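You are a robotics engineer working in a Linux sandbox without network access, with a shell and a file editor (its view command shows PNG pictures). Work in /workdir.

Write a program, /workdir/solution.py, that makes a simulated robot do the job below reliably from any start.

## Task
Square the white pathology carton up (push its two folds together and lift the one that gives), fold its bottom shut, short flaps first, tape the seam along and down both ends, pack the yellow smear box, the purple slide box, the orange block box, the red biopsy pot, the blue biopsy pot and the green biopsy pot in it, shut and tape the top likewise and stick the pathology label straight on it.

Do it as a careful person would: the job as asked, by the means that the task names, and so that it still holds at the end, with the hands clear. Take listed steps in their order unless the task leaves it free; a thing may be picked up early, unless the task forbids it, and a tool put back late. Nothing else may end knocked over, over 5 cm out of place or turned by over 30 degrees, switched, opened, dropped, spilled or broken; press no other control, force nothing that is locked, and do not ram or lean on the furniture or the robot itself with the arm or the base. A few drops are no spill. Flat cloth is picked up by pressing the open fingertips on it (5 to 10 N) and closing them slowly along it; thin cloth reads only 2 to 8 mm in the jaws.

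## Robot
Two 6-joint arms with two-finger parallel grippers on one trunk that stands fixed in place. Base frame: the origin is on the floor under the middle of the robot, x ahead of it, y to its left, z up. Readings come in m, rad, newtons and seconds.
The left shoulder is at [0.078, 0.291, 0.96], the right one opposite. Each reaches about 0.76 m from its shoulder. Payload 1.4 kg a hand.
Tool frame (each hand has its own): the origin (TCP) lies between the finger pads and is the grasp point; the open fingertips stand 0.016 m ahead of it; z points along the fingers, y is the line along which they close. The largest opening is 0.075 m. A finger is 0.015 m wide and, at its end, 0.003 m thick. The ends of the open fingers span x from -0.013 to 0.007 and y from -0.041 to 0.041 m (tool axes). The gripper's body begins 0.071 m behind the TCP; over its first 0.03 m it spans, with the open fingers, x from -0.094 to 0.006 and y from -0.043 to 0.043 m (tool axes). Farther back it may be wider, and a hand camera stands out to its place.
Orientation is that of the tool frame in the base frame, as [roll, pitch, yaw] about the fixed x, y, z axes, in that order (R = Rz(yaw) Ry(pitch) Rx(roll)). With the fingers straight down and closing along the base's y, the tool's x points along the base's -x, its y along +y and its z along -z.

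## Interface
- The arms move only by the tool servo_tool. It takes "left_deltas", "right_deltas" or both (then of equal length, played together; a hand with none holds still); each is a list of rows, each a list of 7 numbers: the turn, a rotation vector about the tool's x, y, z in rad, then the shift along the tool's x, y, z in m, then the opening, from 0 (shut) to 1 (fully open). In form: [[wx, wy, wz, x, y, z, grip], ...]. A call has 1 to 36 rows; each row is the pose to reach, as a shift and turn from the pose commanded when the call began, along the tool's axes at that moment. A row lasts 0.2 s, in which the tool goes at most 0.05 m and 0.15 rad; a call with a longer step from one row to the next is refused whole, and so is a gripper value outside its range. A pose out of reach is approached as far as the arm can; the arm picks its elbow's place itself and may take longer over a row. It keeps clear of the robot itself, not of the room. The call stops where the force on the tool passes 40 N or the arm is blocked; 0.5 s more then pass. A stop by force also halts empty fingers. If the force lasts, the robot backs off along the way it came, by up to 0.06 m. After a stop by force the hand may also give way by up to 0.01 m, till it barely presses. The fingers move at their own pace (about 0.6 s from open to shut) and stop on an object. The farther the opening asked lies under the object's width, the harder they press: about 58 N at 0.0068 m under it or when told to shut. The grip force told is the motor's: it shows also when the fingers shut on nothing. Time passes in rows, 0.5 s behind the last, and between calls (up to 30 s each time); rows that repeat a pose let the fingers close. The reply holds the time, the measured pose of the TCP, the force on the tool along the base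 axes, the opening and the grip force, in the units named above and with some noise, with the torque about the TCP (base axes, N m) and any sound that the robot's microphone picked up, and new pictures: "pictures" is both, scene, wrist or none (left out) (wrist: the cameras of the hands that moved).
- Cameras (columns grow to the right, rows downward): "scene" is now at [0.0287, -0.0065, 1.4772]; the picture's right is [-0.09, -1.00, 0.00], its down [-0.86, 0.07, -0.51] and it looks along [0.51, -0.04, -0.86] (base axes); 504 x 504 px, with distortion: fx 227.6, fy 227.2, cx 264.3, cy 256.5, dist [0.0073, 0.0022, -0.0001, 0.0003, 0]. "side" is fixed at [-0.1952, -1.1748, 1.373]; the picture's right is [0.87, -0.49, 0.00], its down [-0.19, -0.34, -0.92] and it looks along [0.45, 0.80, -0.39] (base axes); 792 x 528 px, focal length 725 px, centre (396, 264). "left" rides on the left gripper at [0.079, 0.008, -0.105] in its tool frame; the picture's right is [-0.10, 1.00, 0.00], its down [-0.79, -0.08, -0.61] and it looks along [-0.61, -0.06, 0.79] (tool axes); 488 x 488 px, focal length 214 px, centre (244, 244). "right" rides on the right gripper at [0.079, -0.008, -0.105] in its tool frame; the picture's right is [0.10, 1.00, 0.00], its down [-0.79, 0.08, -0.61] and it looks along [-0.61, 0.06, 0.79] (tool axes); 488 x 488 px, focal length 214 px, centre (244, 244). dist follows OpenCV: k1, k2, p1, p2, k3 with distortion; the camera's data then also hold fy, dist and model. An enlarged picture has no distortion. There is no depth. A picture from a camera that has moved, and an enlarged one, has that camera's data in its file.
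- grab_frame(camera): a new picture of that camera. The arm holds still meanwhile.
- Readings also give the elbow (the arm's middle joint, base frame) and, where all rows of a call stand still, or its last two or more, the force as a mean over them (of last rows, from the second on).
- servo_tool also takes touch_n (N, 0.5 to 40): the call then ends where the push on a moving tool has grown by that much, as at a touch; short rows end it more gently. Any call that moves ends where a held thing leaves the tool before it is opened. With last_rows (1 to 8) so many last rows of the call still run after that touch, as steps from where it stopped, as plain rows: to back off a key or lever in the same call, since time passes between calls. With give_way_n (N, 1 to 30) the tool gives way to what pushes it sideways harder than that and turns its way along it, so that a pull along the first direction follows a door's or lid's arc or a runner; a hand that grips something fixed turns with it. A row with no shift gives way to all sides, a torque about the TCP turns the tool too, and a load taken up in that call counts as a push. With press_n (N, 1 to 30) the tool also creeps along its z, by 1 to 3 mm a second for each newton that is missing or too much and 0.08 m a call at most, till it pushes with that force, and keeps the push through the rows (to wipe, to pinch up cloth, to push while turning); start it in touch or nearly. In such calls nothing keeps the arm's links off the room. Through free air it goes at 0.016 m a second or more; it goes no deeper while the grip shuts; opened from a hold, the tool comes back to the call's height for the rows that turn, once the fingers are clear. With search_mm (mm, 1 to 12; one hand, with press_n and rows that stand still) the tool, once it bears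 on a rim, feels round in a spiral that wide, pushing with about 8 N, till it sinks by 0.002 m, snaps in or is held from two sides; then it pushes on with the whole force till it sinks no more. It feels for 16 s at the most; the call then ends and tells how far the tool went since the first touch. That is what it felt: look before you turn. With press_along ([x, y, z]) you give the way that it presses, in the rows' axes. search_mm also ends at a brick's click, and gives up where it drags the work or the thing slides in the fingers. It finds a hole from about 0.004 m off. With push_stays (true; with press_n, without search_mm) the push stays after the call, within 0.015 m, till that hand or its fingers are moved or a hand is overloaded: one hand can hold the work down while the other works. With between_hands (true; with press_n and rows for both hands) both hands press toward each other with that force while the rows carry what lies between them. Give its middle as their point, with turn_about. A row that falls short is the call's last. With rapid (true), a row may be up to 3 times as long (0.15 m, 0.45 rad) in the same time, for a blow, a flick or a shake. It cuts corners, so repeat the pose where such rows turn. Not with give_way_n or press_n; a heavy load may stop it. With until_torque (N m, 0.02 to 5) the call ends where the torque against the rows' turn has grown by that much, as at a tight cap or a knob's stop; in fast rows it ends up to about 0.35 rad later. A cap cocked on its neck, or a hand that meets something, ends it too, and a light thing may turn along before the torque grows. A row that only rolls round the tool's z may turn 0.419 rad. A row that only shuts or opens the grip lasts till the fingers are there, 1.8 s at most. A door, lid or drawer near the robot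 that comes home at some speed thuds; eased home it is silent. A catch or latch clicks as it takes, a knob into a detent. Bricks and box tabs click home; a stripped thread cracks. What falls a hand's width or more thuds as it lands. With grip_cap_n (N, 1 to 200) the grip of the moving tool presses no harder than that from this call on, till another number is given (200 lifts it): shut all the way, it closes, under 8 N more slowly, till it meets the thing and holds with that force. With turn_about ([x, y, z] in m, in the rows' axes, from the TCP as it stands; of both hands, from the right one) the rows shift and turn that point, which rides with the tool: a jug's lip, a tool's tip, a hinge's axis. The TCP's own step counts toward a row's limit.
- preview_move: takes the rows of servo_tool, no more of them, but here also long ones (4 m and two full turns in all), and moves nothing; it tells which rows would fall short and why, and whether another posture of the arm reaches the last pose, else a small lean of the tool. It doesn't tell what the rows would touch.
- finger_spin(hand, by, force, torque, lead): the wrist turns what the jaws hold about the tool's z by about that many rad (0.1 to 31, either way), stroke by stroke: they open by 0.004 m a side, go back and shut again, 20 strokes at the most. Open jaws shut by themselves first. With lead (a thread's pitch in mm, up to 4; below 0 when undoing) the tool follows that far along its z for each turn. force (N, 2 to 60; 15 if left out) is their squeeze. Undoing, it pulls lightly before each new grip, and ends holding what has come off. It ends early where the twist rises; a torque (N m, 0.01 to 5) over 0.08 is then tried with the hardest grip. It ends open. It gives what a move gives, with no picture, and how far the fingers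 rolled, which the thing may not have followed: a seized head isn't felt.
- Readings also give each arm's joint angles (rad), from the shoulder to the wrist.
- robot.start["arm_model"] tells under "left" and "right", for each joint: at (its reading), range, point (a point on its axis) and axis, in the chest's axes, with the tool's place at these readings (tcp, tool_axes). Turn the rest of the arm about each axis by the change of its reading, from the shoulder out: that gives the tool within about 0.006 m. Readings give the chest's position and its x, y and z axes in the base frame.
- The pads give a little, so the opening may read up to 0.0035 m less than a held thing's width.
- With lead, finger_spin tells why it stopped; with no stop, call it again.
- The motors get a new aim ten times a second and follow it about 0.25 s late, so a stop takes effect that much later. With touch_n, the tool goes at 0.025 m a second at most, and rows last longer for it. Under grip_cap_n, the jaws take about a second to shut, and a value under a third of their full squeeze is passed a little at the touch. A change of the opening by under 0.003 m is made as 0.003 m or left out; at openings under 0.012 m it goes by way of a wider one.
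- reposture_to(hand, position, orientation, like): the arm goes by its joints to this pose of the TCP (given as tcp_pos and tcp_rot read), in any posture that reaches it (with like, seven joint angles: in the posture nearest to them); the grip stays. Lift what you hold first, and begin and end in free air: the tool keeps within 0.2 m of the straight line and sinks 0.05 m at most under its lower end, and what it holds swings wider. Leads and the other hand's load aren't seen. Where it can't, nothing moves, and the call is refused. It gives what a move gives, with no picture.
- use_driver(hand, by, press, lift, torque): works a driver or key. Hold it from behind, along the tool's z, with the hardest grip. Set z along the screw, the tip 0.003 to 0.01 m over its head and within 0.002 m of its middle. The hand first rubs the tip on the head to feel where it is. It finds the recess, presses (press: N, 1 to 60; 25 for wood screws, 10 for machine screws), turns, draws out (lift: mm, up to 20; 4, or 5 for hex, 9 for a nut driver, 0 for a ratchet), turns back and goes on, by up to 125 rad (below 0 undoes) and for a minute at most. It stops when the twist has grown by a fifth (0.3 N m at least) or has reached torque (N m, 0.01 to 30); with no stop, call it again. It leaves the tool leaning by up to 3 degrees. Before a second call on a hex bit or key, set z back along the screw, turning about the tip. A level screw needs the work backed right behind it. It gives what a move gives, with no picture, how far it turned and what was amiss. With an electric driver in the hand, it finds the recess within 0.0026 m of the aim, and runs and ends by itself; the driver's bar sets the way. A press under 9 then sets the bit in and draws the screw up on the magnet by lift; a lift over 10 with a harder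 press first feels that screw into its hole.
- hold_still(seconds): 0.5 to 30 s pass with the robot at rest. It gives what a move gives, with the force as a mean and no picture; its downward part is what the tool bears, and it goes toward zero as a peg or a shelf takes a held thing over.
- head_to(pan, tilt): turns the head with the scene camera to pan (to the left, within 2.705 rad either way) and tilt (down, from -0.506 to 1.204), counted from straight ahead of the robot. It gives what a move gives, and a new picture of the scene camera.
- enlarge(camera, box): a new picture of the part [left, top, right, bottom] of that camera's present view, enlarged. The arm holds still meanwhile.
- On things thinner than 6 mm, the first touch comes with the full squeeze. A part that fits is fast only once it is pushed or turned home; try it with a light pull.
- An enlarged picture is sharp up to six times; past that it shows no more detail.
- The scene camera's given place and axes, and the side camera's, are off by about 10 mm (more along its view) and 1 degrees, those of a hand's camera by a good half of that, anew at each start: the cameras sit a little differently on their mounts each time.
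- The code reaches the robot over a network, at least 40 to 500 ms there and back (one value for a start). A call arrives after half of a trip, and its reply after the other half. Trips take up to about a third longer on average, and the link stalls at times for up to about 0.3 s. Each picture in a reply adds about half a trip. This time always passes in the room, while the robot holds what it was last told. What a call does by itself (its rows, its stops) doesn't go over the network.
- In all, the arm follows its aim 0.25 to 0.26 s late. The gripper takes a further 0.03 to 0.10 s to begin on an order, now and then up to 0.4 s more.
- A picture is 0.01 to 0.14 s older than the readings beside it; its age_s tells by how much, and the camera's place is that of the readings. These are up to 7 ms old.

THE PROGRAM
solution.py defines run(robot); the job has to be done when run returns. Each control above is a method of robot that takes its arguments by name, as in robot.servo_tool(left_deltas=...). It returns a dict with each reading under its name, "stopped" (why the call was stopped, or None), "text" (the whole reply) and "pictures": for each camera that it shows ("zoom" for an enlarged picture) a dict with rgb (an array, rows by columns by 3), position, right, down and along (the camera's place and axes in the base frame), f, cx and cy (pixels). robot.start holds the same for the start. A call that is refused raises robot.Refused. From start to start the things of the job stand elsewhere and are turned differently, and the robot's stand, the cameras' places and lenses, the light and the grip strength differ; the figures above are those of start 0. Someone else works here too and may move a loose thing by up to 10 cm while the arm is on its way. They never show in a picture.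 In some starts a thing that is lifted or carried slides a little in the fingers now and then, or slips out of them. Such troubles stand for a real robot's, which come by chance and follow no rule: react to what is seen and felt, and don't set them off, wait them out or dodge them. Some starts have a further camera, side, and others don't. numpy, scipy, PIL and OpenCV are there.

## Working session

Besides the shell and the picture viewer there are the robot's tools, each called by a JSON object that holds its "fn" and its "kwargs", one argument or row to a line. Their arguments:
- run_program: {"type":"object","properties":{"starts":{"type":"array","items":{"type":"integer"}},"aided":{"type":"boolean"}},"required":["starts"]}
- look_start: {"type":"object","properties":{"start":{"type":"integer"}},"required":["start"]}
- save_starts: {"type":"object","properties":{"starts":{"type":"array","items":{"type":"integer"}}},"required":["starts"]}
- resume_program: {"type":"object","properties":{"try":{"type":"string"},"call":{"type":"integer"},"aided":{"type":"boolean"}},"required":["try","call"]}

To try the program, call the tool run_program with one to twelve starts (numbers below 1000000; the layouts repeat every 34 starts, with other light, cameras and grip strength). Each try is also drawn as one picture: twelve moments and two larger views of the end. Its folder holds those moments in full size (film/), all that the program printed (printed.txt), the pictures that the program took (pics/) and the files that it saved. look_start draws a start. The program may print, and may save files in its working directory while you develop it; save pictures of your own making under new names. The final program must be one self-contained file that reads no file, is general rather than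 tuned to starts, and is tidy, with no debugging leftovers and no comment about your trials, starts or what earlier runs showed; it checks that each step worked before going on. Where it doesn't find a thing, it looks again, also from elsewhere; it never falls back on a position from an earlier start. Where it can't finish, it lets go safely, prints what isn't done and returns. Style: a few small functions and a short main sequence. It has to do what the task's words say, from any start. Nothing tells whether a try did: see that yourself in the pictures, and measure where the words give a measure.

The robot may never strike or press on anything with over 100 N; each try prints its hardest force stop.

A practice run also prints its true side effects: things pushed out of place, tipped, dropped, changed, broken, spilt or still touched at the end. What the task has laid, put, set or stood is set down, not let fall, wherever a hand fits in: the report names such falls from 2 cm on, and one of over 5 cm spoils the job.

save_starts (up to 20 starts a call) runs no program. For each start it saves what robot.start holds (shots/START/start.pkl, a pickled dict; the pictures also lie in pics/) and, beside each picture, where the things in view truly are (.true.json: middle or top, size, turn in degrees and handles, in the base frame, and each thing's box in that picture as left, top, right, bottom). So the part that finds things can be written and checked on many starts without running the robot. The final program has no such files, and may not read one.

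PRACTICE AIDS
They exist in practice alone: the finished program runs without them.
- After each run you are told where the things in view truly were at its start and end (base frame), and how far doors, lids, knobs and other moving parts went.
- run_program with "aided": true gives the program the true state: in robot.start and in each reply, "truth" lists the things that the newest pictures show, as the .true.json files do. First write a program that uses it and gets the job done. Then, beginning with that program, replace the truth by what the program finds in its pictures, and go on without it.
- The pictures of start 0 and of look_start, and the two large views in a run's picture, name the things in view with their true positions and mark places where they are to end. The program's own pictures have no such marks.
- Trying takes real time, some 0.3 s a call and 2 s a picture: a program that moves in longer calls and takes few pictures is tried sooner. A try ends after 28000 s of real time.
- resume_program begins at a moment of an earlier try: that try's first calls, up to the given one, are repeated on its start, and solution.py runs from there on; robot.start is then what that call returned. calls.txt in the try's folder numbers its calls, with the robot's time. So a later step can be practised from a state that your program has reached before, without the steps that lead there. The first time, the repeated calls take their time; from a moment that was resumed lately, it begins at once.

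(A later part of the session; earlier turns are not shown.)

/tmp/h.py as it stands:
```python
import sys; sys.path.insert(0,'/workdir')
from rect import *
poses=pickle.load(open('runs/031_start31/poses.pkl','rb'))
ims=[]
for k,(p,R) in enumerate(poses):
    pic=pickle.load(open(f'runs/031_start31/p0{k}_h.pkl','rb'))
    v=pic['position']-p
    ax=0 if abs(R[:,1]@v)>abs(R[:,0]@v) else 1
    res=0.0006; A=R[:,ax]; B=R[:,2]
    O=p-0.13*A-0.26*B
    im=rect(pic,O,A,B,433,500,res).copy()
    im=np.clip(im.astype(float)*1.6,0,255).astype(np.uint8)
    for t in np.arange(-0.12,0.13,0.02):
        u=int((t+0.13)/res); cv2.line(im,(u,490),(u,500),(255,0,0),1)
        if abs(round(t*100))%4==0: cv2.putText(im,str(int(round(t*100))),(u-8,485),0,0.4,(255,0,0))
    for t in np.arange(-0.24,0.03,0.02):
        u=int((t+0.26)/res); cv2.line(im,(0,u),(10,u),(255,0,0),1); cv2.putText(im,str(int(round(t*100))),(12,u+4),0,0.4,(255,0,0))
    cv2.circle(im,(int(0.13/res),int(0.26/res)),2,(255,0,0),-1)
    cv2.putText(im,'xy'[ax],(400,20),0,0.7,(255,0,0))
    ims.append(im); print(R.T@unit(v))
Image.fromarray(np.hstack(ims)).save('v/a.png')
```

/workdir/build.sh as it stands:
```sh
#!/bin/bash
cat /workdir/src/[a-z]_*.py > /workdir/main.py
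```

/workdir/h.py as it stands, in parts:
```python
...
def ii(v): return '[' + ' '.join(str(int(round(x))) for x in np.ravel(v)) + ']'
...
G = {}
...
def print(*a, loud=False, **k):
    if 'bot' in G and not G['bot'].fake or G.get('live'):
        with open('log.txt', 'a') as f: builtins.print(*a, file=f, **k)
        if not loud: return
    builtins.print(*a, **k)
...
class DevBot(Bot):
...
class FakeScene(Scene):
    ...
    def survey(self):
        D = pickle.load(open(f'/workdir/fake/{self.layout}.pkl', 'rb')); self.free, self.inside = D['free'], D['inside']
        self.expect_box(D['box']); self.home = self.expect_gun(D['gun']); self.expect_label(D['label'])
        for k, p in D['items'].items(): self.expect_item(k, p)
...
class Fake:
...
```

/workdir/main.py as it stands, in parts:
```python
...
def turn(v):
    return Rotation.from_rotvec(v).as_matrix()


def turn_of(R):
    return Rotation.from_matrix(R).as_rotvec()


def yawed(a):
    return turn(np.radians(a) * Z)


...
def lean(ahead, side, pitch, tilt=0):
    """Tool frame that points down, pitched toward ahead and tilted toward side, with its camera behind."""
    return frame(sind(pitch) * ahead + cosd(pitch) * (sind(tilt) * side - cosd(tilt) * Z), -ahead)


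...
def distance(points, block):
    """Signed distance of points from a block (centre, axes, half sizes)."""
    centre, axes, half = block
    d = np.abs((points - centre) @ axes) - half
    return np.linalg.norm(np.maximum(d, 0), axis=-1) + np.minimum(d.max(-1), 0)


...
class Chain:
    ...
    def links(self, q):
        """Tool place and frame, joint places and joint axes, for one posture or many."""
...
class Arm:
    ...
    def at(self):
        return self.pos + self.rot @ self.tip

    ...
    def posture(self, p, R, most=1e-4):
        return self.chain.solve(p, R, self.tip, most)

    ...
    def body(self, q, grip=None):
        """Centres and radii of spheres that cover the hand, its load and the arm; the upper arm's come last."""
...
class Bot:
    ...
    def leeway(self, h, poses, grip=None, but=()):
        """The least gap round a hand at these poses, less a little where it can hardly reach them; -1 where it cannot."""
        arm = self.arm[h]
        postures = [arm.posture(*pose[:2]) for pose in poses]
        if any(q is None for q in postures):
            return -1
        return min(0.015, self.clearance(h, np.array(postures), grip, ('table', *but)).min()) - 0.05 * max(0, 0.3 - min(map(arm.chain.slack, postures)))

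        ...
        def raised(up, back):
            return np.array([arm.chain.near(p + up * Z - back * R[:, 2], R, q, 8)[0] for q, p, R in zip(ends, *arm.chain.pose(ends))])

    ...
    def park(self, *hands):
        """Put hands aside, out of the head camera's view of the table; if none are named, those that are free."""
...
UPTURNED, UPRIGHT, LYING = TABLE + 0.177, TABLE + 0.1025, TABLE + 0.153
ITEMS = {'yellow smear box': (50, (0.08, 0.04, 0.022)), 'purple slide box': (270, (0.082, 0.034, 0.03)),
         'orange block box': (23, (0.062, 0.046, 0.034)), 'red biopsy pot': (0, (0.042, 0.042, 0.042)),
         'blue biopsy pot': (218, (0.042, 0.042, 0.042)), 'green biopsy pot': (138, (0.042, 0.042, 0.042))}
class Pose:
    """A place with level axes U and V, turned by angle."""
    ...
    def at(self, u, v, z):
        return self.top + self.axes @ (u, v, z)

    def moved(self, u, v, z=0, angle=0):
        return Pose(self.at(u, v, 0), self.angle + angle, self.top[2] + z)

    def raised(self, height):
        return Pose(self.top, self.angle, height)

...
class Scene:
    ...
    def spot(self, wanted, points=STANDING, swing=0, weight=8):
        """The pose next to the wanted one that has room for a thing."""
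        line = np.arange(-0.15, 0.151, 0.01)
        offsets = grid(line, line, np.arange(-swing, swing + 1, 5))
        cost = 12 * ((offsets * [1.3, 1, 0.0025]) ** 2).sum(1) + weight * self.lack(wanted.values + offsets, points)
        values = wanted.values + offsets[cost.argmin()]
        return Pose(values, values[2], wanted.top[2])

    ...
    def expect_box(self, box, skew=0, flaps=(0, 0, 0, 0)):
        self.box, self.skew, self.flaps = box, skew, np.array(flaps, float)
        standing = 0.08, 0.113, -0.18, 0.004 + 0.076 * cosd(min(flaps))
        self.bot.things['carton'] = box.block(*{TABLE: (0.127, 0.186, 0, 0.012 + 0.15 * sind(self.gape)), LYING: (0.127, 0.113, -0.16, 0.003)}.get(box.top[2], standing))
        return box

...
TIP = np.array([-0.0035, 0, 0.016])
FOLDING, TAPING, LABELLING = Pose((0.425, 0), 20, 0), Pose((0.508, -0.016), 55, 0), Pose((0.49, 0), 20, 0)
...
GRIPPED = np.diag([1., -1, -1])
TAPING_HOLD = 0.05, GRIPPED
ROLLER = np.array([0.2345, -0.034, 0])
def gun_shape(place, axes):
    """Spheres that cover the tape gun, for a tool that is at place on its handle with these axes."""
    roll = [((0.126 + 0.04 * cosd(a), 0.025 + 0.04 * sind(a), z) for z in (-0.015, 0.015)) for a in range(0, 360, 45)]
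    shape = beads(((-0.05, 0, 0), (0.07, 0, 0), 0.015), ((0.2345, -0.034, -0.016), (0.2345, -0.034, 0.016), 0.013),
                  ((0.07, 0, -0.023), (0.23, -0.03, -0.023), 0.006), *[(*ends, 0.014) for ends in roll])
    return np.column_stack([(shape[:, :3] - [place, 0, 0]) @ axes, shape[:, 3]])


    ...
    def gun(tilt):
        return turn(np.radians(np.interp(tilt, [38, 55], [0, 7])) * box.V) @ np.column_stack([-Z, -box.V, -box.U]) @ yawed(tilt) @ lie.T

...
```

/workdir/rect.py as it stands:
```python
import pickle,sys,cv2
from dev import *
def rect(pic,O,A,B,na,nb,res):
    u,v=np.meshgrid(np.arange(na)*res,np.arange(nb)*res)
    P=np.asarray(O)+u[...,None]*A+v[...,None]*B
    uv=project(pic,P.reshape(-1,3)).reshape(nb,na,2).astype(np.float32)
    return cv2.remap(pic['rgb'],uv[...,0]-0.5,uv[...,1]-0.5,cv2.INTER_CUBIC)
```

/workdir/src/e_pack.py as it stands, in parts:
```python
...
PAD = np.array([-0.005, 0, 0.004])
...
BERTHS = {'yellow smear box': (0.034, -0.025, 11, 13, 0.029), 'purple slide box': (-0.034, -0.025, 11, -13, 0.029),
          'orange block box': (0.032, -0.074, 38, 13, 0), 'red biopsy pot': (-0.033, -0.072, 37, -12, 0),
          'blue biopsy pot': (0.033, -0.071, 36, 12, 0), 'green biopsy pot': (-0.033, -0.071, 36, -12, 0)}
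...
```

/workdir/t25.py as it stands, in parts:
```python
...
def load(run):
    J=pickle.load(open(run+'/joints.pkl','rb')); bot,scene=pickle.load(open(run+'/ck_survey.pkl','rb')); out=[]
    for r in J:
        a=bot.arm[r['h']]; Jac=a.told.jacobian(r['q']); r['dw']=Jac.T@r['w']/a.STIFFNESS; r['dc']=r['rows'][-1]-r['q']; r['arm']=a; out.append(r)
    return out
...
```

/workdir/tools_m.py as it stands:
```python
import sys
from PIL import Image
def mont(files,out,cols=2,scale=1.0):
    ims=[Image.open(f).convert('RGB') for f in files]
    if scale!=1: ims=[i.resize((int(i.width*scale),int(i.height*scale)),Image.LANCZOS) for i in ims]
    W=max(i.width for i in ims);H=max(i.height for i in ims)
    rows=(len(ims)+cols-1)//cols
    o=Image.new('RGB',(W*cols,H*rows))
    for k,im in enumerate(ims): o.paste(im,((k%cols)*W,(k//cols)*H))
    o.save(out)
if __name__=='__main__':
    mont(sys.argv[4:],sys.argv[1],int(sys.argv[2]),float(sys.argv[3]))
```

```bash
cd /workdir && ./build.sh && cat > s11.py <<'EOF'
import pickle, sys, multiprocessing
import h
from h import *
def one(n):
    start = pickle.load(open(f'shots/{n}/start.pkl', 'rb')); robot = Fake(start); bot = DevBot(robot); robot.bot = bot; scene = FakeScene(bot); scene.layout = n; G.update(bot=bot, scene=scene); os.environ['NOROUTE'] = '1'
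    bot.park(); scene.survey(); scene.expect_box(scene.spot(FOLDING.raised(UPRIGHT), swing=15)); bot.arm['left'].tip = PAD; out = []
    for name in list(ITEMS)[:3]:
        item = scene.items[name]; (length, width, _), (*_, pitch, _, ahead) = ITEMS[name][1], BERTHS[name]; res = []
        for tilt in (0, 6, -6, 12, -12, 18, -18, 24, -24):
            best = max((bot.leeway('left', [(p, R), (p + 0.06 * Z, R)], (width + 0.016) / 0.075, [name]) - more ** 2 / 3e5, more) for angle in (0, 180) for more in (-20, -10, 0, 10, 20, 27, 34)
                       for way in [item.moved(0, 0, 0, angle)] for p, R in [(way.at(ahead, 0, -0.004), lean(way.U, way.V, pitch + more, tilt))])
            if best[0] > 0.003: break
        if tilt or abs(best[1]) > 10: out.append(f'{name[:3]} t{tilt} m{best[1]} {best[0]:.3f} r{np.linalg.norm(item.top[:2] - [0.06, 0.3]):.2f}')
        del bot.things[name]
    return out
if __name__ == '__main__':
    with multiprocessing.Pool(2) as pool:
        for n, o in enumerate(pool.map(one, range(34))):
            if o: builtins.print(n, o)
EOF
OMP_NUM_THREADS=1 python s11.py; grep -E "yellow" runs/109_start28/trace.txt | grep -v withdraw | cut -c1-150 | head -60
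```

```text
1 ['yel t6 m10 0.015 r0.54']
4 ['ora t0 m-20 0.014 r0.35']
15 ['pur t0 m27 0.012 r0.52']
21 ['yel t12 m10 0.011 r0.56']
25 ['pur t-6 m20 0.010 r0.55']
28 ['yel t6 m10 0.015 r0.53']
31 ['ora t0 m-20 0.013 r0.26']
33 ['pur t18 m0 0.009 r0.59']
727 yellow take_ite:1839 l[604 384 812]e[5 -4 0]F[0 0 0]w62 q[-11 113 75 95 151 -89][1 2 -4 1 -1 0] 
729 yellow take_ite:1839 l[595 392 812]e[3 -1 2]F[0 0 0]w62 q[-12 108 85 90 153 -87][0 1 -2 1 0 0] 
730 yellow take_ite:1839 l[592 393 808]e[1 -1 -2]F[0 0 0]w62 q[-12 108 86 89 153 -87][0 1 -1 0 0 0] 
731 yellow take_ite:1839 l[592 390 810]e[1 -3 0]F[0 0 0]w62 q[-12 107 88 88 152 -87][0 -1 1 -1 -1 0] 
732 yellow take_ite:1839 l[588 393 808]e[-4 0 -2]F[0 0 0]w62 q[-13 107 88 90 153 -87][0 0 1 1 0 0] 
733 yellow take_ite:1841 l[589 394 763]e[-3 1 3]F[0 0 0]w62 q[-13 113 95 76 154 -87][0 -1 0 2 0 1] 
734 yellow take_ite:1842 l[589 393 763]e[-2 0 3]F[0 0 0]w62 q[-13 113 95 76 153 -87][0 -1 0 1 0 0] 
735 yellow take_ite:1842 l[590 393 762]e[-2 0 3]F[0 0 0]w62 q[-13 113 95 76 153 -87][0 -1 0 1 0 0] 
736 yellow take_ite:1843 l[591 391 761]e[0 -2 1]F[0 0 0]w42 q[-13 113 95 75 152 -87][0 0 0 1 -1 0] 
738 yellow take_ite:1849 l[602 392 830]e[10 -1 10]F[0 0 0]w22 q[-12 106 82 91 152 -87][0 -1 -2 -1 -1 0] 
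751 yellow lies_ins:1882 l[437 156 964]e[35 99 7]F[0 0 0]w75 q[36 54 116 128 148 -42][-26 -8 10 -4 0 10] 
752 yellow lies_ins:1882 l[397 56 958]e[-5 -1 1]F[0 0 0]w75 q[63 60 108 131 147 -52][1 -2 2 -1 -1 0] 
754 yellow take_ite:1839 l[597 388 804]e[-3 0 -8]F[0 0 0]w62 q[-11 113 78 95 154 -88][0 2 -1 1 1 1] 
758 yellow take_ite:1839 l[576 368 816]e[2 0 4]F[0 0 0]w62 q[-17 105 87 99 124 -96][0 0 -1 1 0 0] 
760 yellow take_ite:1839 l[555 383 812]e[0 -1 0]F[0 0 0]w62 q[-16 109 80 112 139 -94][0 0 0 0 0 0] 
762 yellow take_ite:1839 l[553 383 809]e[0 1 0]F[0 0 0]w62 q[-16 106 86 107 140 -94][0 -1 2 -2 0 0] 
763 yellow take_ite:1841 l[554 384 788]e[1 1 29]F[0 0 0]w62 q[-16 110 88 103 140 -95][0 -3 -5 8 1 -1] 
764 yellow take_ite:1842 l[553 383 786]e[0 0 27]F[0 0 0]w62 q[-16 107 94 98 139 -94][0 -6 1 3 0 1] 
765 yellow take_ite:1842 l[571 394 781]e[18 12 22]F[0 0 0]w62 q[-17 111 90 93 141 -94][-1 -2 -4 -2 2 0] 
779 yellow lies_ins:1882 l[437 153 961]e[34 96 3]F[0 0 0]w75 q[37 55 116 127 147 -43][-26 -7 10 -5 -1 10] 
780 yellow lies_ins:1882 l[400 53 955]e[-3 -4 -3]F[0 0 0]w75 q[63 62 106 131 146 -53][1 0 0 0 -2 0] 
782 yellow take_ite:1839 l[568 368 797]e[-6 0 -15]F[0 0 0]w62 q[-18 106 92 97 125 -96][0 1 3 -2 1 0] 
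784 yellow take_ite:1839 l[579 367 818]e[5 -1 6]F[0 0 0]w62 q[-17 106 85 100 123 -96][0 1 -3 2 -1 0] 
785 yellow take_ite:1839 l[554 378 797]e[-2 -2 -10]F[0 0 0]w62 q[-15 110 83 109 139 -93][0 1 2 -2 0 0] 
787 yellow take_ite:1839 l[554 382 801]e[0 -1 -7]F[0 0 0]w62 q[-16 109 83 108 140 -94][0 1 1 -1 0 0] 
788 yellow take_ite:1839 l[552 383 807]e[-1 0 -1]F[0 0 0]w62 q[-16 108 84 109 140 -94][0 0 1 0 0 0] 
789 yellow take_ite:1839 l[554 382 809]e[0 -1 1]F[0 0 0]w62 q[-16 108 83 110 138 -94][0 0 0 0 -1 0] 
790 yellow take_ite:1839 l[554 384 808]e[0 1 0]F[0 0 0]w62 q[-16 109 82 110 139 -94][0 0 -1 1 0 0] 
791 yellow take_ite:1841 l[556 385 758]e[2 2 0]F[0 0 0]w62 q[-16 114 92 94 140 -94][0 0 0 -1 0 0] 
792 yellow take_ite:1842 l[554 383 757]e[0 1 -1]F[0 0 0]w62 q[-16 114 92 95 139 -94][0 0 0 0 0 0] 
793 yellow take_ite:1843 l[552 382 757]e[-2 -1 -1]F[0 0 0]w40 q[-16 114 92 96 139 -94][0 0 0 1 -1 0] 
795 yellow take_ite:1849 l[558 383 829]e[4 0 11]F[0 0 0]w40 q[-16 105 82 112 138 -93][0 -3 2 -2 -1 0] 
798 yellow put_item:1864 l[527 113 1010]e[78 170 24]F[0 0 0]w12 q[34 60 95 105 132 -61][-32 -1 -12 21 9 -22] 
812 yellow lies_ins:1882 l[441 155 968]e[39 98 11]F[0 0 0]w75 q[36 56 112 130 148 -42][-26 -6 6 -2 0 10] 
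813 yellow lies_ins:1882 l[401 57 959]e[-2 0 1]F[0 0 0]w75 q[62 61 106 132 147 -52][0 -1 0 0 -1 0] 
815 yellow take_ite:1839 l[570 370 808]e[-4 2 -4]F[0 0 0]w62 q[-18 105 91 98 125 -96][0 -1 2 -1 1 0] 
819 yellow take_ite:1839 l[582 333 812]e[4 -5 0]F[0 0 0]w62 q[-2 95 109 79 151 -94][1 1 -2 0 0 1] 
827 yellow guesses:931 l[252 576 998]e[-2 1 1]F[0 0 0]w62 q[-95 21 149 116 155 3][0 0 0 0 0 -1] 
828 yellow guesses:931 l[251 574 997]e[-3 0 0]F[0 0 0]w62 q[-95 20 149 116 156 4][0 0 1 0 0 0] 
833 yellow take_ite:1839 l[598 348 837]e[-21 51 25]F[0 0 0]w62 q[-6 107 77 101 148 -91][-10 -10 9 2 0 14] 
834 yellow take_ite:1839 l[621 290 812]e[2 -8 0]F[0 0 0]w62 q[5 117 68 99 146 -105][1 0 -1 0 -2 0] 
836 yellow take_ite:1839 l[617 296 800]e[1 -3 0]F[0 0 0]w62 q[5 118 70 95 152 -90][1 0 -1 0 0 0] 
838 yellow take_ite:1839 l[613 308 812]e[3 2 2]F[0 0 0]w62 q[3 112 77 93 152 -90][0 0 -1 -1 0 0] 
839 yellow take_ite:1839 l[606 309 808]e[-4 2 -2]F[0 0 0]w62 q[3 112 79 94 152 -91][0 0 1 1 0 0] 
840 yellow take_ite:1839 l[614 308 812]e[4 1 2]F[0 0 0]w62 q[3 113 75 94 152 -90][0 1 -3 0 0 0] 
841 yellow take_ite:1839 l[612 308 810]e[2 1 0]F[0 0 0]w62 q[3 113 76 94 153 -90][0 1 -1 0 0 0] 
842 yellow take_ite:1841 l[609 308 760]e[-1 2 1]F[0 0 0]w62 q[3 117 88 79 153 -90][0 -1 1 0 0 0] 
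843 yellow take_ite:1842 l[608 306 759]e[-1 -1 0]F[0 0 0]w62 q[3 118 87 80 152 -91][0 0 0 1 -1 0] 
844 yellow take_ite:1842 l[610 307 760]e[1 1 0]F[0 0 0]w62 q[3 118 87 79 152 -90][0 0 0 0 0 0] 
845 yellow take_ite:1843 l[611 308 759]e[2 1 0]F[0 0 0]w43 q[3 118 87 78 152 -90][0 0 0 -1 0 0] 
847 yellow take_ite:1849 l[614 308 828]e[4 2 8]F[0 0 0]w43 q[3 110 75 96 153 -90][0 -1 0 -1 0 0] 
850 yellow put_item:1864 l[450 -56 981]e[0 1 -5]F[0 0 0]w43 q[66 61 108 84 123 -39][0 1 0 0 0 0] 
852 yellow put_item:1864 l[451 -67 986]e[4 -1 2]F[0 0 0]w43 q[69 62 106 82 127 -34][0 1 -2 0 0 0] 
853 yellow put_item:1864 l[451 -67 986]e[4 0 2]F[0 0 0]w43 q[69 62 106 82 127 -34][0 1 -2 0 0 0] 
854 yellow put_item:1864 l[446 -66 984]e[-1 1 0]F[0 0 0]w43 q[69 61 108 82 126 -35][0 -1 1 0 -1 0] 
855 yellow put_item:1864 l[445 -67 982]e[-2 0 -2]F[0 0 0]w43 q[69 61 109 82 127 -35][0 0 1 0 0 -1] 
856 yellow put_item:1866 l[438 -54 842]e[-4 1 -2]F[0 0 0]w43 q[70 70 146 44 131 -37][1 -1 2 0 1 0] 
857 yellow put_item:1867 l[440 -55 843]e[-3 0 -1]F[0 0 0]w43 q[69 71 146 43 129 -36][0 0 1 -1 -1 0] 
858 yellow put_item:1866 l[454 -34 798]e[-3 2 -2]F[0 0 0]w43 q[71 79 149 36 147 -44][0 0 1 0 0 0] 
859 yellow put_item:1867 l[455 -34 799]e[-1 1 -1]F[0 0 0]w43 q[71 79 148 36 148 -44][0 0 0 0 1 0] 
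```

```bash
cd /workdir && ls runs/109_start28 | grep -E "gripped|hand|inside" | head -20; python tools_m.py v/a.png 3 0.6 runs/109_start5/p103_gripped.png runs/109_start9/p104_gripped.png runs/109_start33/p096_gripped.png $(ls runs/109_start28/*gripped.png | head -3)
```

```text
p009_hand.png
p012_hand.png
p014_hand.png
p017_hand.png
p109_gripped.pkl
p109_gripped.png
p111_inside.pkl
p111_inside.png
p117_inside.pkl
p117_inside.png
p120_gripped.pkl
p120_gripped.png
p123_inside.pkl
p123_inside.png
p132_gripped.pkl
p132_gripped.png
p137_inside.pkl
p137_inside.png
p139_gripped.pkl
p139_gripped.png
```

View /workdir/v/a.png

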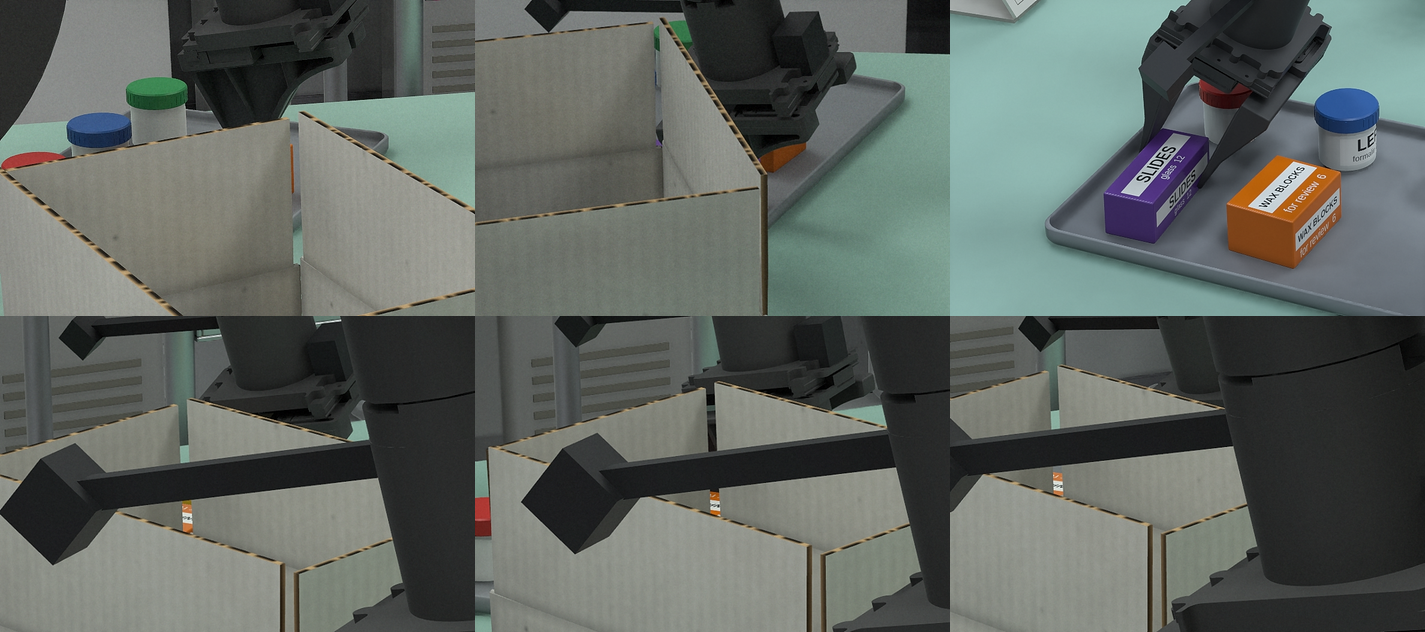

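```bash
cd /workdir; grep -E "^(44[3-9]|45[01]) " runs/109_start0/trace.txt | cut -c1-170; grep -E "^(50[3-8]) " runs/109_start5/trace.txt | cut -c1-170; grep -E "^(77[6-9]) " runs/109_start0/trace.txt | cut -c1-170;  grep -E "^(87[7-9]) " runs/109_start2/trace.txt | cut -c1-170; sed -n '1755,1768p' main.py | cut -c1-150; cat > s12.py <<'EOF'
import pickle, sys
import h
from h import *
for s, calls in ((0, (446, 447, 448, 449)), (5, (504, 505, 506, 507, 508)), (19, ()), (26, ())):
    bot, scene = pickle.load(open(f'runs/109_start{s}/ck_tape.pkl', 'rb')); J = bot.J; L, R = bot.arm['left'], bot.arm['right']
    R.cargo = gun_shape(*TAPING_HOLD); ql = None
    for j in J:
        if j['stage'] != 'tape': continue
        if j['h'] == 'left': ql = j['q']
        elif j['line'].startswith(('tape_dow', 'roll')) and ql is not None:
            c, r = R.body(j['q'], 0.3); cl, rl = L.body(ql, 0)
            d = np.linalg.norm(c[:, None] - cl[-16:], axis=-1) - r[:, None] - rl[-16:]; i, k = np.unravel_index(d.argmin(), d.shape)
            if d.min() < 0.05: builtins.print(s, j['n'], round(d.min(), 3), 'right sphere', i - len(c), ii(c[i] * 1000), 'left', k, ii(cl[-16:][k] * 1000))
    builtins.print(len(c), len(R.cargo), ii(L.chain.links(ql)[2] * 1000))
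for s, n in ((0, 778), (2, 879)):
    bot, scene = pickle.load(open(f'runs/109_start{s}/ck_green.pkl', 'rb')); b2, _ = pickle.load(open(f'runs/109_start{s}/ck_shorts2.pkl', 'rb'))
    j = [j for j in b2.J if j['n'] == n][0]; c, r = bot.arm['right'].body(j['q'], 1)
    builtins.print(s, {k: round(float((distance(c, b) - r).min()), 3) for k, b in bot.things.items()}, scene.gun.values)
EOF
python s12.py
```

```text
443 tape roll_alo:1720 r[460 39 928]e[-4 5 1]F[0 0 -8]w22 q[68 10 197 -50 134 -26][0 0 1 -1 -1 1] rip
444 tape roll_alo:1720 r[448 47 928]e[0 -1 0]F[0 0 -8]w22 q[88 9 202 -53 155 -51][0 0 0 1 0 0] rip
445 tape roll_alo:1720 r[434 54 929]e[0 -4 0]F[0 0 -8]w22 q[103 12 206 -59 171 -68][0 0 0 1 1 -1] rip
446 tape tape_dow:1760 r[425 63 932]e[7 -8 3]F[0 0 0]w22 q[108 13 206 -61 177 -69][-1 -1 1 -2 1 -2] 
447 tape tape_dow:1762 r[424 51 933]e[18 -30 11]F[0 0 0]w22 q[115 22 199 -60 196 -80][-3 -1 0 -3 10 -1] 
448 tape tape_dow:1763 r[407 77 896]e[1 -4 0]F[0 0 0]w22 q[126 38 199 -66 195 -98][0 0 1 -1 2 0] 
449 tape tape_dow:1763 r[408 86 901]e[2 6 4]F[0 1 0]w22 q[127 38 198 -67 193 -99][0 0 0 -3 -1 -1] 
450 tape tape_dow:1763 r[406 82 898]e[-1 1 1]F[0 0 -1]w22 q[127 38 198 -65 194 -98][0 0 0 -1 1 0] 
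451 tape tape_dow:1768 l[515 86 916]e[4 8 -4]F[-3 3 -18]w0 q[12 69 145 44 49 -16][-1 0 0 0 2 -2] 
503 tape roll_alo:1720 r[426 35 925]e[0 -4 0]F[0 0 -8]w22 q[105 -1 219 -66 176 -59][0 0 0 1 1 0] rip
504 tape tape_dow:1760 r[414 50 931]e[3 -2 5]F[0 0 0]w22 q[112 1 218 -70 182 -61][0 0 1 -2 1 -2] 
505 tape tape_dow:1762 r[405 47 925]e[7 -14 5]F[0 0 0]w22 q[121 9 212 -69 198 -69][-2 -2 2 -4 6 2] 
506 tape tape_dow:1763 r[411 56 924]e[12 -5 31]F[0 0 0]w22 q[128 24 210 -89 213 -83][-3 -4 0 -16 13 6] 
507 tape tape_dow:1763 r[382 62 869]e[-17 1 -24]F[-1 0 -3]w22 q[132 28 213 -72 198 -83][1 1 2 2 -1 6] 
508 tape tape_dow:1763 r[411 66 917]e[12 4 24]F[2 0 2]w22 q[130 26 210 -79 200 -94][-1 -1 -1 -6 1 -5] 
777 shorts2 plough:1388 r[463 -165 958]e[-33 -24 155]F[0 0 0]w75 q[10 43 143 96 105 16][6 -35 -27 54 14 -123] 
778 shorts2 plough:1388 r[491 -145 808]e[-6 -4 6]F[0 0 0]w75 q[3 76 170 48 91 140][-1 -2 0 5 1 1] 
779 shorts2 withdraw:1190 l[438 157 833]e[0 0 0]F[0 0 0]w75 q[9 31 227 -3 74 -123][0 0 0 0 0 0] 
878 shorts2 plough:1388 r[431 -164 958]e[-33 -23 156]F[0 0 0]w75 q[10 33 158 95 105 17][7 -39 -25 55 15 -122] 
879 shorts2 plough:1388 r[459 -143 807]e[-5 -3 4]F[0 0 0]w75 q[3 70 182 46 91 139][0 -1 -1 6 1 1] 
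    """Bring the roller round the far edge, roll the tape down the left end, and tilt the gun until its blade cuts."""
    arm, V = bot.arm['right'], box.V
    p = arm.goal
    steep = max(tilt for tilt in (46, 50, 54, 58) if tilt == 46 or arm.reaches((box.at(0, 0.11, -0.065), gun(tilt)), (box.at(0, 0.13, -0.02), gun(tilt
    dev('say', 'steep', steep)
    bot.move({'right': [(p + 0.008 * V, None, None, -3 * Z), (p + 0.02 * V, None, None, NO_PUSH)]}, speed=0.03)
    for beyond in (0.035, 0.047, 0.059):
        bot.go('right', p + beyond * V - 0.006 * Z, gun(46), push=NO_PUSH, speed=0.03)
        bot.track([{'right': (p + beyond * V - 0.032 * Z, gun(steep), None, NO_PUSH)}], speed=0.03, within=0.003, most=3)
        dev('roll', arm.at - arm.goal)
        if arm.at[2] < p[2] - 0.02:
            break
    down = (arm.goal - box.top)[2]
    bot.go('left', push=4 * V - 18 * Z)
0 446 0.05 right sphere -77 [308 164 1176] left 7 [327 262 1136]
0 447 0.02 right sphere -77 [305 190 1156] left 7 [327 262 1136]
0 448 0.014 right sphere -77 [250 242 1073] left 11 [215 275 1123]
0 449 0.007 right sphere -77 [244 244 1078] left 11 [215 275 1123]
0 450 0.01 right sphere -77 [246 244 1075] left 11 [215 275 1123]
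0 452 0.027 right sphere -77 [254 240 1062] left 11 [215 277 1123]
0 453 0.042 right sphere -77 [265 231 1054] left 11 [215 277 1123]
0 456 0.05 right sphere -77 [269 223 1052] left 11 [215 277 1123]
0 459 0.037 right sphere -77 [288 202 1077] left 7 [327 265 1136]
0 461 0.044 right sphere -77 [302 173 1101] left 7 [327 265 1136]
159 61 [62 294 919 73 310 960 98 347 1220 240 554 1245 272 601 1183 255 577 1139]
5 505 0.026 right sphere -77 [286 172 1156] left 8 [280 255 1152]
5 506 0.005 right sphere -77 [276 194 1138] left 8 [280 255 1152]
5 507 0.025 right sphere -77 [234 221 1059] left 12 [177 271 1083]
5 508 0.011 right sphere -77 [245 219 1096] left 11 [209 266 1125]
5 509 0.007 right sphere -77 [258 195 1144] left 8 [280 255 1152]
5 510 0.011 right sphere -77 [231 228 1076] left 11 [209 266 1125]
5 512 0.024 right sphere -77 [241 224 1067] left 11 [209 269 1125]
5 513 0.042 right sphere -77 [252 212 1059] left 11 [209 269 1125]
5 519 0.047 right sphere -77 [280 181 1074] left 7 [319 253 1137]
159 61 [61 290 917 72 306 958 99 346 1217 238 555 1243 269 603 1181 253 578 1137]
19 551 0.03 right sphere -77 [232 180 1141] left 8 [248 260 1168]
19 552 0.028 right sphere -77 [203 213 1072] left 12 [156 276 1096]
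19 553 0.031 right sphere -77 [206 213 1068] left 12 [156 276 1096]
19 554 0.029 right sphere -77 [203 214 1066] left 12 [156 276 1096]
19 556 0.037 right sphere -77 [209 210 1059] left 12 [156 276 1096]
19 557 0.046 right sphere -77 [218 204 1062] left 12 [156 276 1096]
159 61 [54 294 921 64 311 962 88 348 1222 221 562 1226 251 610 1164 238 583 1120]
26 468 0.04 right sphere -77 [259 157 1140] left 7 [299 246 1143]
159 61 [59 297 921 70 314 962 94 348 1223 238 554 1243 270 601 1181 253 576 1137]
0 {'table': 0.051, 'platform': 0.064, 'mast': 0.195, 'head': 0.261, 'carton': 0.022, 'feeder': 0.149, 'roll': -0.001, 'nose': 0.001, 'handle': 0.06} [ 0.391 -0.375 64.   ]
2 {'table': 0.05, 'platform': 0.071, 'mast': 0.193, 'head': 0.243, 'carton': 0.024, 'feeder': 0.16, 'roll': -0.001, 'nose': 0.007, 'handle': 0.082} [ 0.355 -0.402 58.   ]
```

```bash
cd /workdir && cat > s13.py <<'EOF'
import pickle, sys, itertools
import h
from h import *
def setup(n):
    start = pickle.load(open(f'shots/{n}/start.pkl', 'rb')); robot = Fake(start); bot = DevBot(robot); robot.bot = bot; return bot
bot = setup(0); L, R = bot.arm['left'], bot.arm['right']; L.tip = TIP
def test(x, y, ang, roll, hv, pitch, tilt, skew, steep=58):
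    out = []
    for height in (UPTURNED, UPRIGHT):
        box = Pose((x, y), ang, height); askew = box.moved(0, 0, 0, skew)
        ql = L.posture(box.at(0.063, hv, 0.003), lean(-askew.V, askew.U, pitch, tilt))
        if ql is None: return None
        cl, rl = L.body(ql, 0); gap = hand = slack = own = 9
        for droop in (0.04, 0.14):
            lie = GRIPPED.T @ turn([0, droop, 0]); R.tip = -0.05 * lie[:, 0] + lie @ ROLLER; half = GRIPPED @ turn(turn_of(GRIPPED @ lie) / 2); R.cargo = gun_shape(0.05, lie.T)
            gun = lambda t: turn(np.radians(np.interp(t, [38, 55], [0, roll])) * box.V) @ np.column_stack([-Z, -box.V, -box.U]) @ yawed(t) @ half.T
            for v, z, t in ((-0.125, -0.05, -25), (0, 0.014, -20), (0.04, 0.014, 0), (0.08, 0.014, 28), (0.098, 0.014, 38), (0.133, 0.008, 46), (0.133, -0.005, 52), (0.133, -0.018, steep), (0.12, -0.06, steep), (0.12, -0.06, 40), (0.14, 0.04, 20)):
                q = R.posture(box.at(0, v, z), gun(t))
                if q is None: slack = -1; continue
                c, r = R.body(q, 0.3); d = np.linalg.norm(c[:, None] - cl, axis=-1) - r[:, None] - rl
                slack = min(slack, R.chain.slack(q)); own = min(own, min((distance(c, bot.things[k]) - r)[:-6].min() for k in ('platform', 'mast', 'head')))
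                if v >= 0: gap = min(gap, d[:, -16:].min()); hand = min(hand, d[:, :-16].min())
        out += [gap, hand, own, slack, L.chain.slack(ql)]
    return np.round(out, 3)
base = dict(x=0.508, y=-0.016, ang=55, roll=7, hv=0.05, pitch=56, tilt=-45, skew=-18)
builtins.print('base', test(**base))
for k, vals in dict(x=(0.48, 0.53), y=(0.01, -0.04, -0.06), ang=(48, 62, 68), roll=(0, -5), hv=(0.02, 0.08), pitch=(48, 64), tilt=(-35, -55), skew=(-30, -8), steep=(54, 62)).items():
    for v in vals: builtins.print(k, v, test(**{**base, k: v}))
EOF
OMP_NUM_THREADS=1 python s13.py; python tools_m.py v/a.png 4 0.7 runs/109_start{0,2,26,28}/p*_tape.png
```

```text
base [0.035 0.034 0.032 0.537 0.507 0.055 0.034 0.032 0.292 0.507]
x 0.48 [0.038 0.034 0.016 0.536 0.514 0.051 0.034 0.015 0.27  0.514]
x 0.53 [0.028 0.034 0.044 0.537 0.502 0.047 0.034 0.045 0.313 0.502]
y 0.01 [0.025 0.034 0.029 0.583 0.472 0.041 0.034 0.027 0.338 0.472]
y -0.04 [0.045 0.034 0.036 0.494 0.542 0.063 0.034 0.037 0.253 0.542]
y -0.06 [0.054 0.034 0.039 0.459 0.572 0.069 0.034 0.039 0.223 0.572]
ang 48 [0.001 0.034 0.03  0.636 0.433 0.021 0.034 0.031 0.36  0.433]
ang 62 [ 0.068  0.034  0.036 -1.     0.605  0.082  0.034  0.036  0.236  0.605]
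ang 68 [ 0.093  0.034  0.043 -1.     0.706  0.105  0.034  0.043 -1.     0.706]
roll 0 [0.051 0.034 0.028 0.391 0.507 0.065 0.034 0.027 0.075 0.507]
roll -5 [ 0.059  0.034  0.024  0.179  0.507  0.073  0.034  0.025 -1.     0.507]
hv 0.02 [0.026 0.033 0.032 0.537 0.525 0.044 0.033 0.032 0.292 0.525]
hv 0.08 [0.041 0.031 0.032 0.537 0.488 0.058 0.031 0.032 0.292 0.488]
pitch 48 [0.026 0.034 0.032 0.537 0.517 0.046 0.034 0.032 0.292 0.517]
pitch 64 [0.032 0.033 0.032 0.537 0.53  0.05  0.033 0.032 0.292 0.53 ]
tilt -35 [0.033 0.034 0.032 0.537 0.624 0.048 0.034 0.032 0.292 0.624]
tilt -55 [0.036 0.033 0.032 0.537 0.395 0.05  0.033 0.032 0.292 0.395]
skew -30 [0.021 0.034 0.032 0.537 0.399 0.039 0.034 0.032 0.292 0.399]
skew -8 [0.029 0.025 0.032 0.537 0.645 0.045 0.025 0.032 0.292 0.645]
steep 54 [0.035 0.034 0.039 0.537 0.507 0.055 0.034 0.038 0.292 0.507]
steep 62 [0.035 0.034 0.026 0.537 0.507 0.055 0.034 0.026 0.292 0.507]
```

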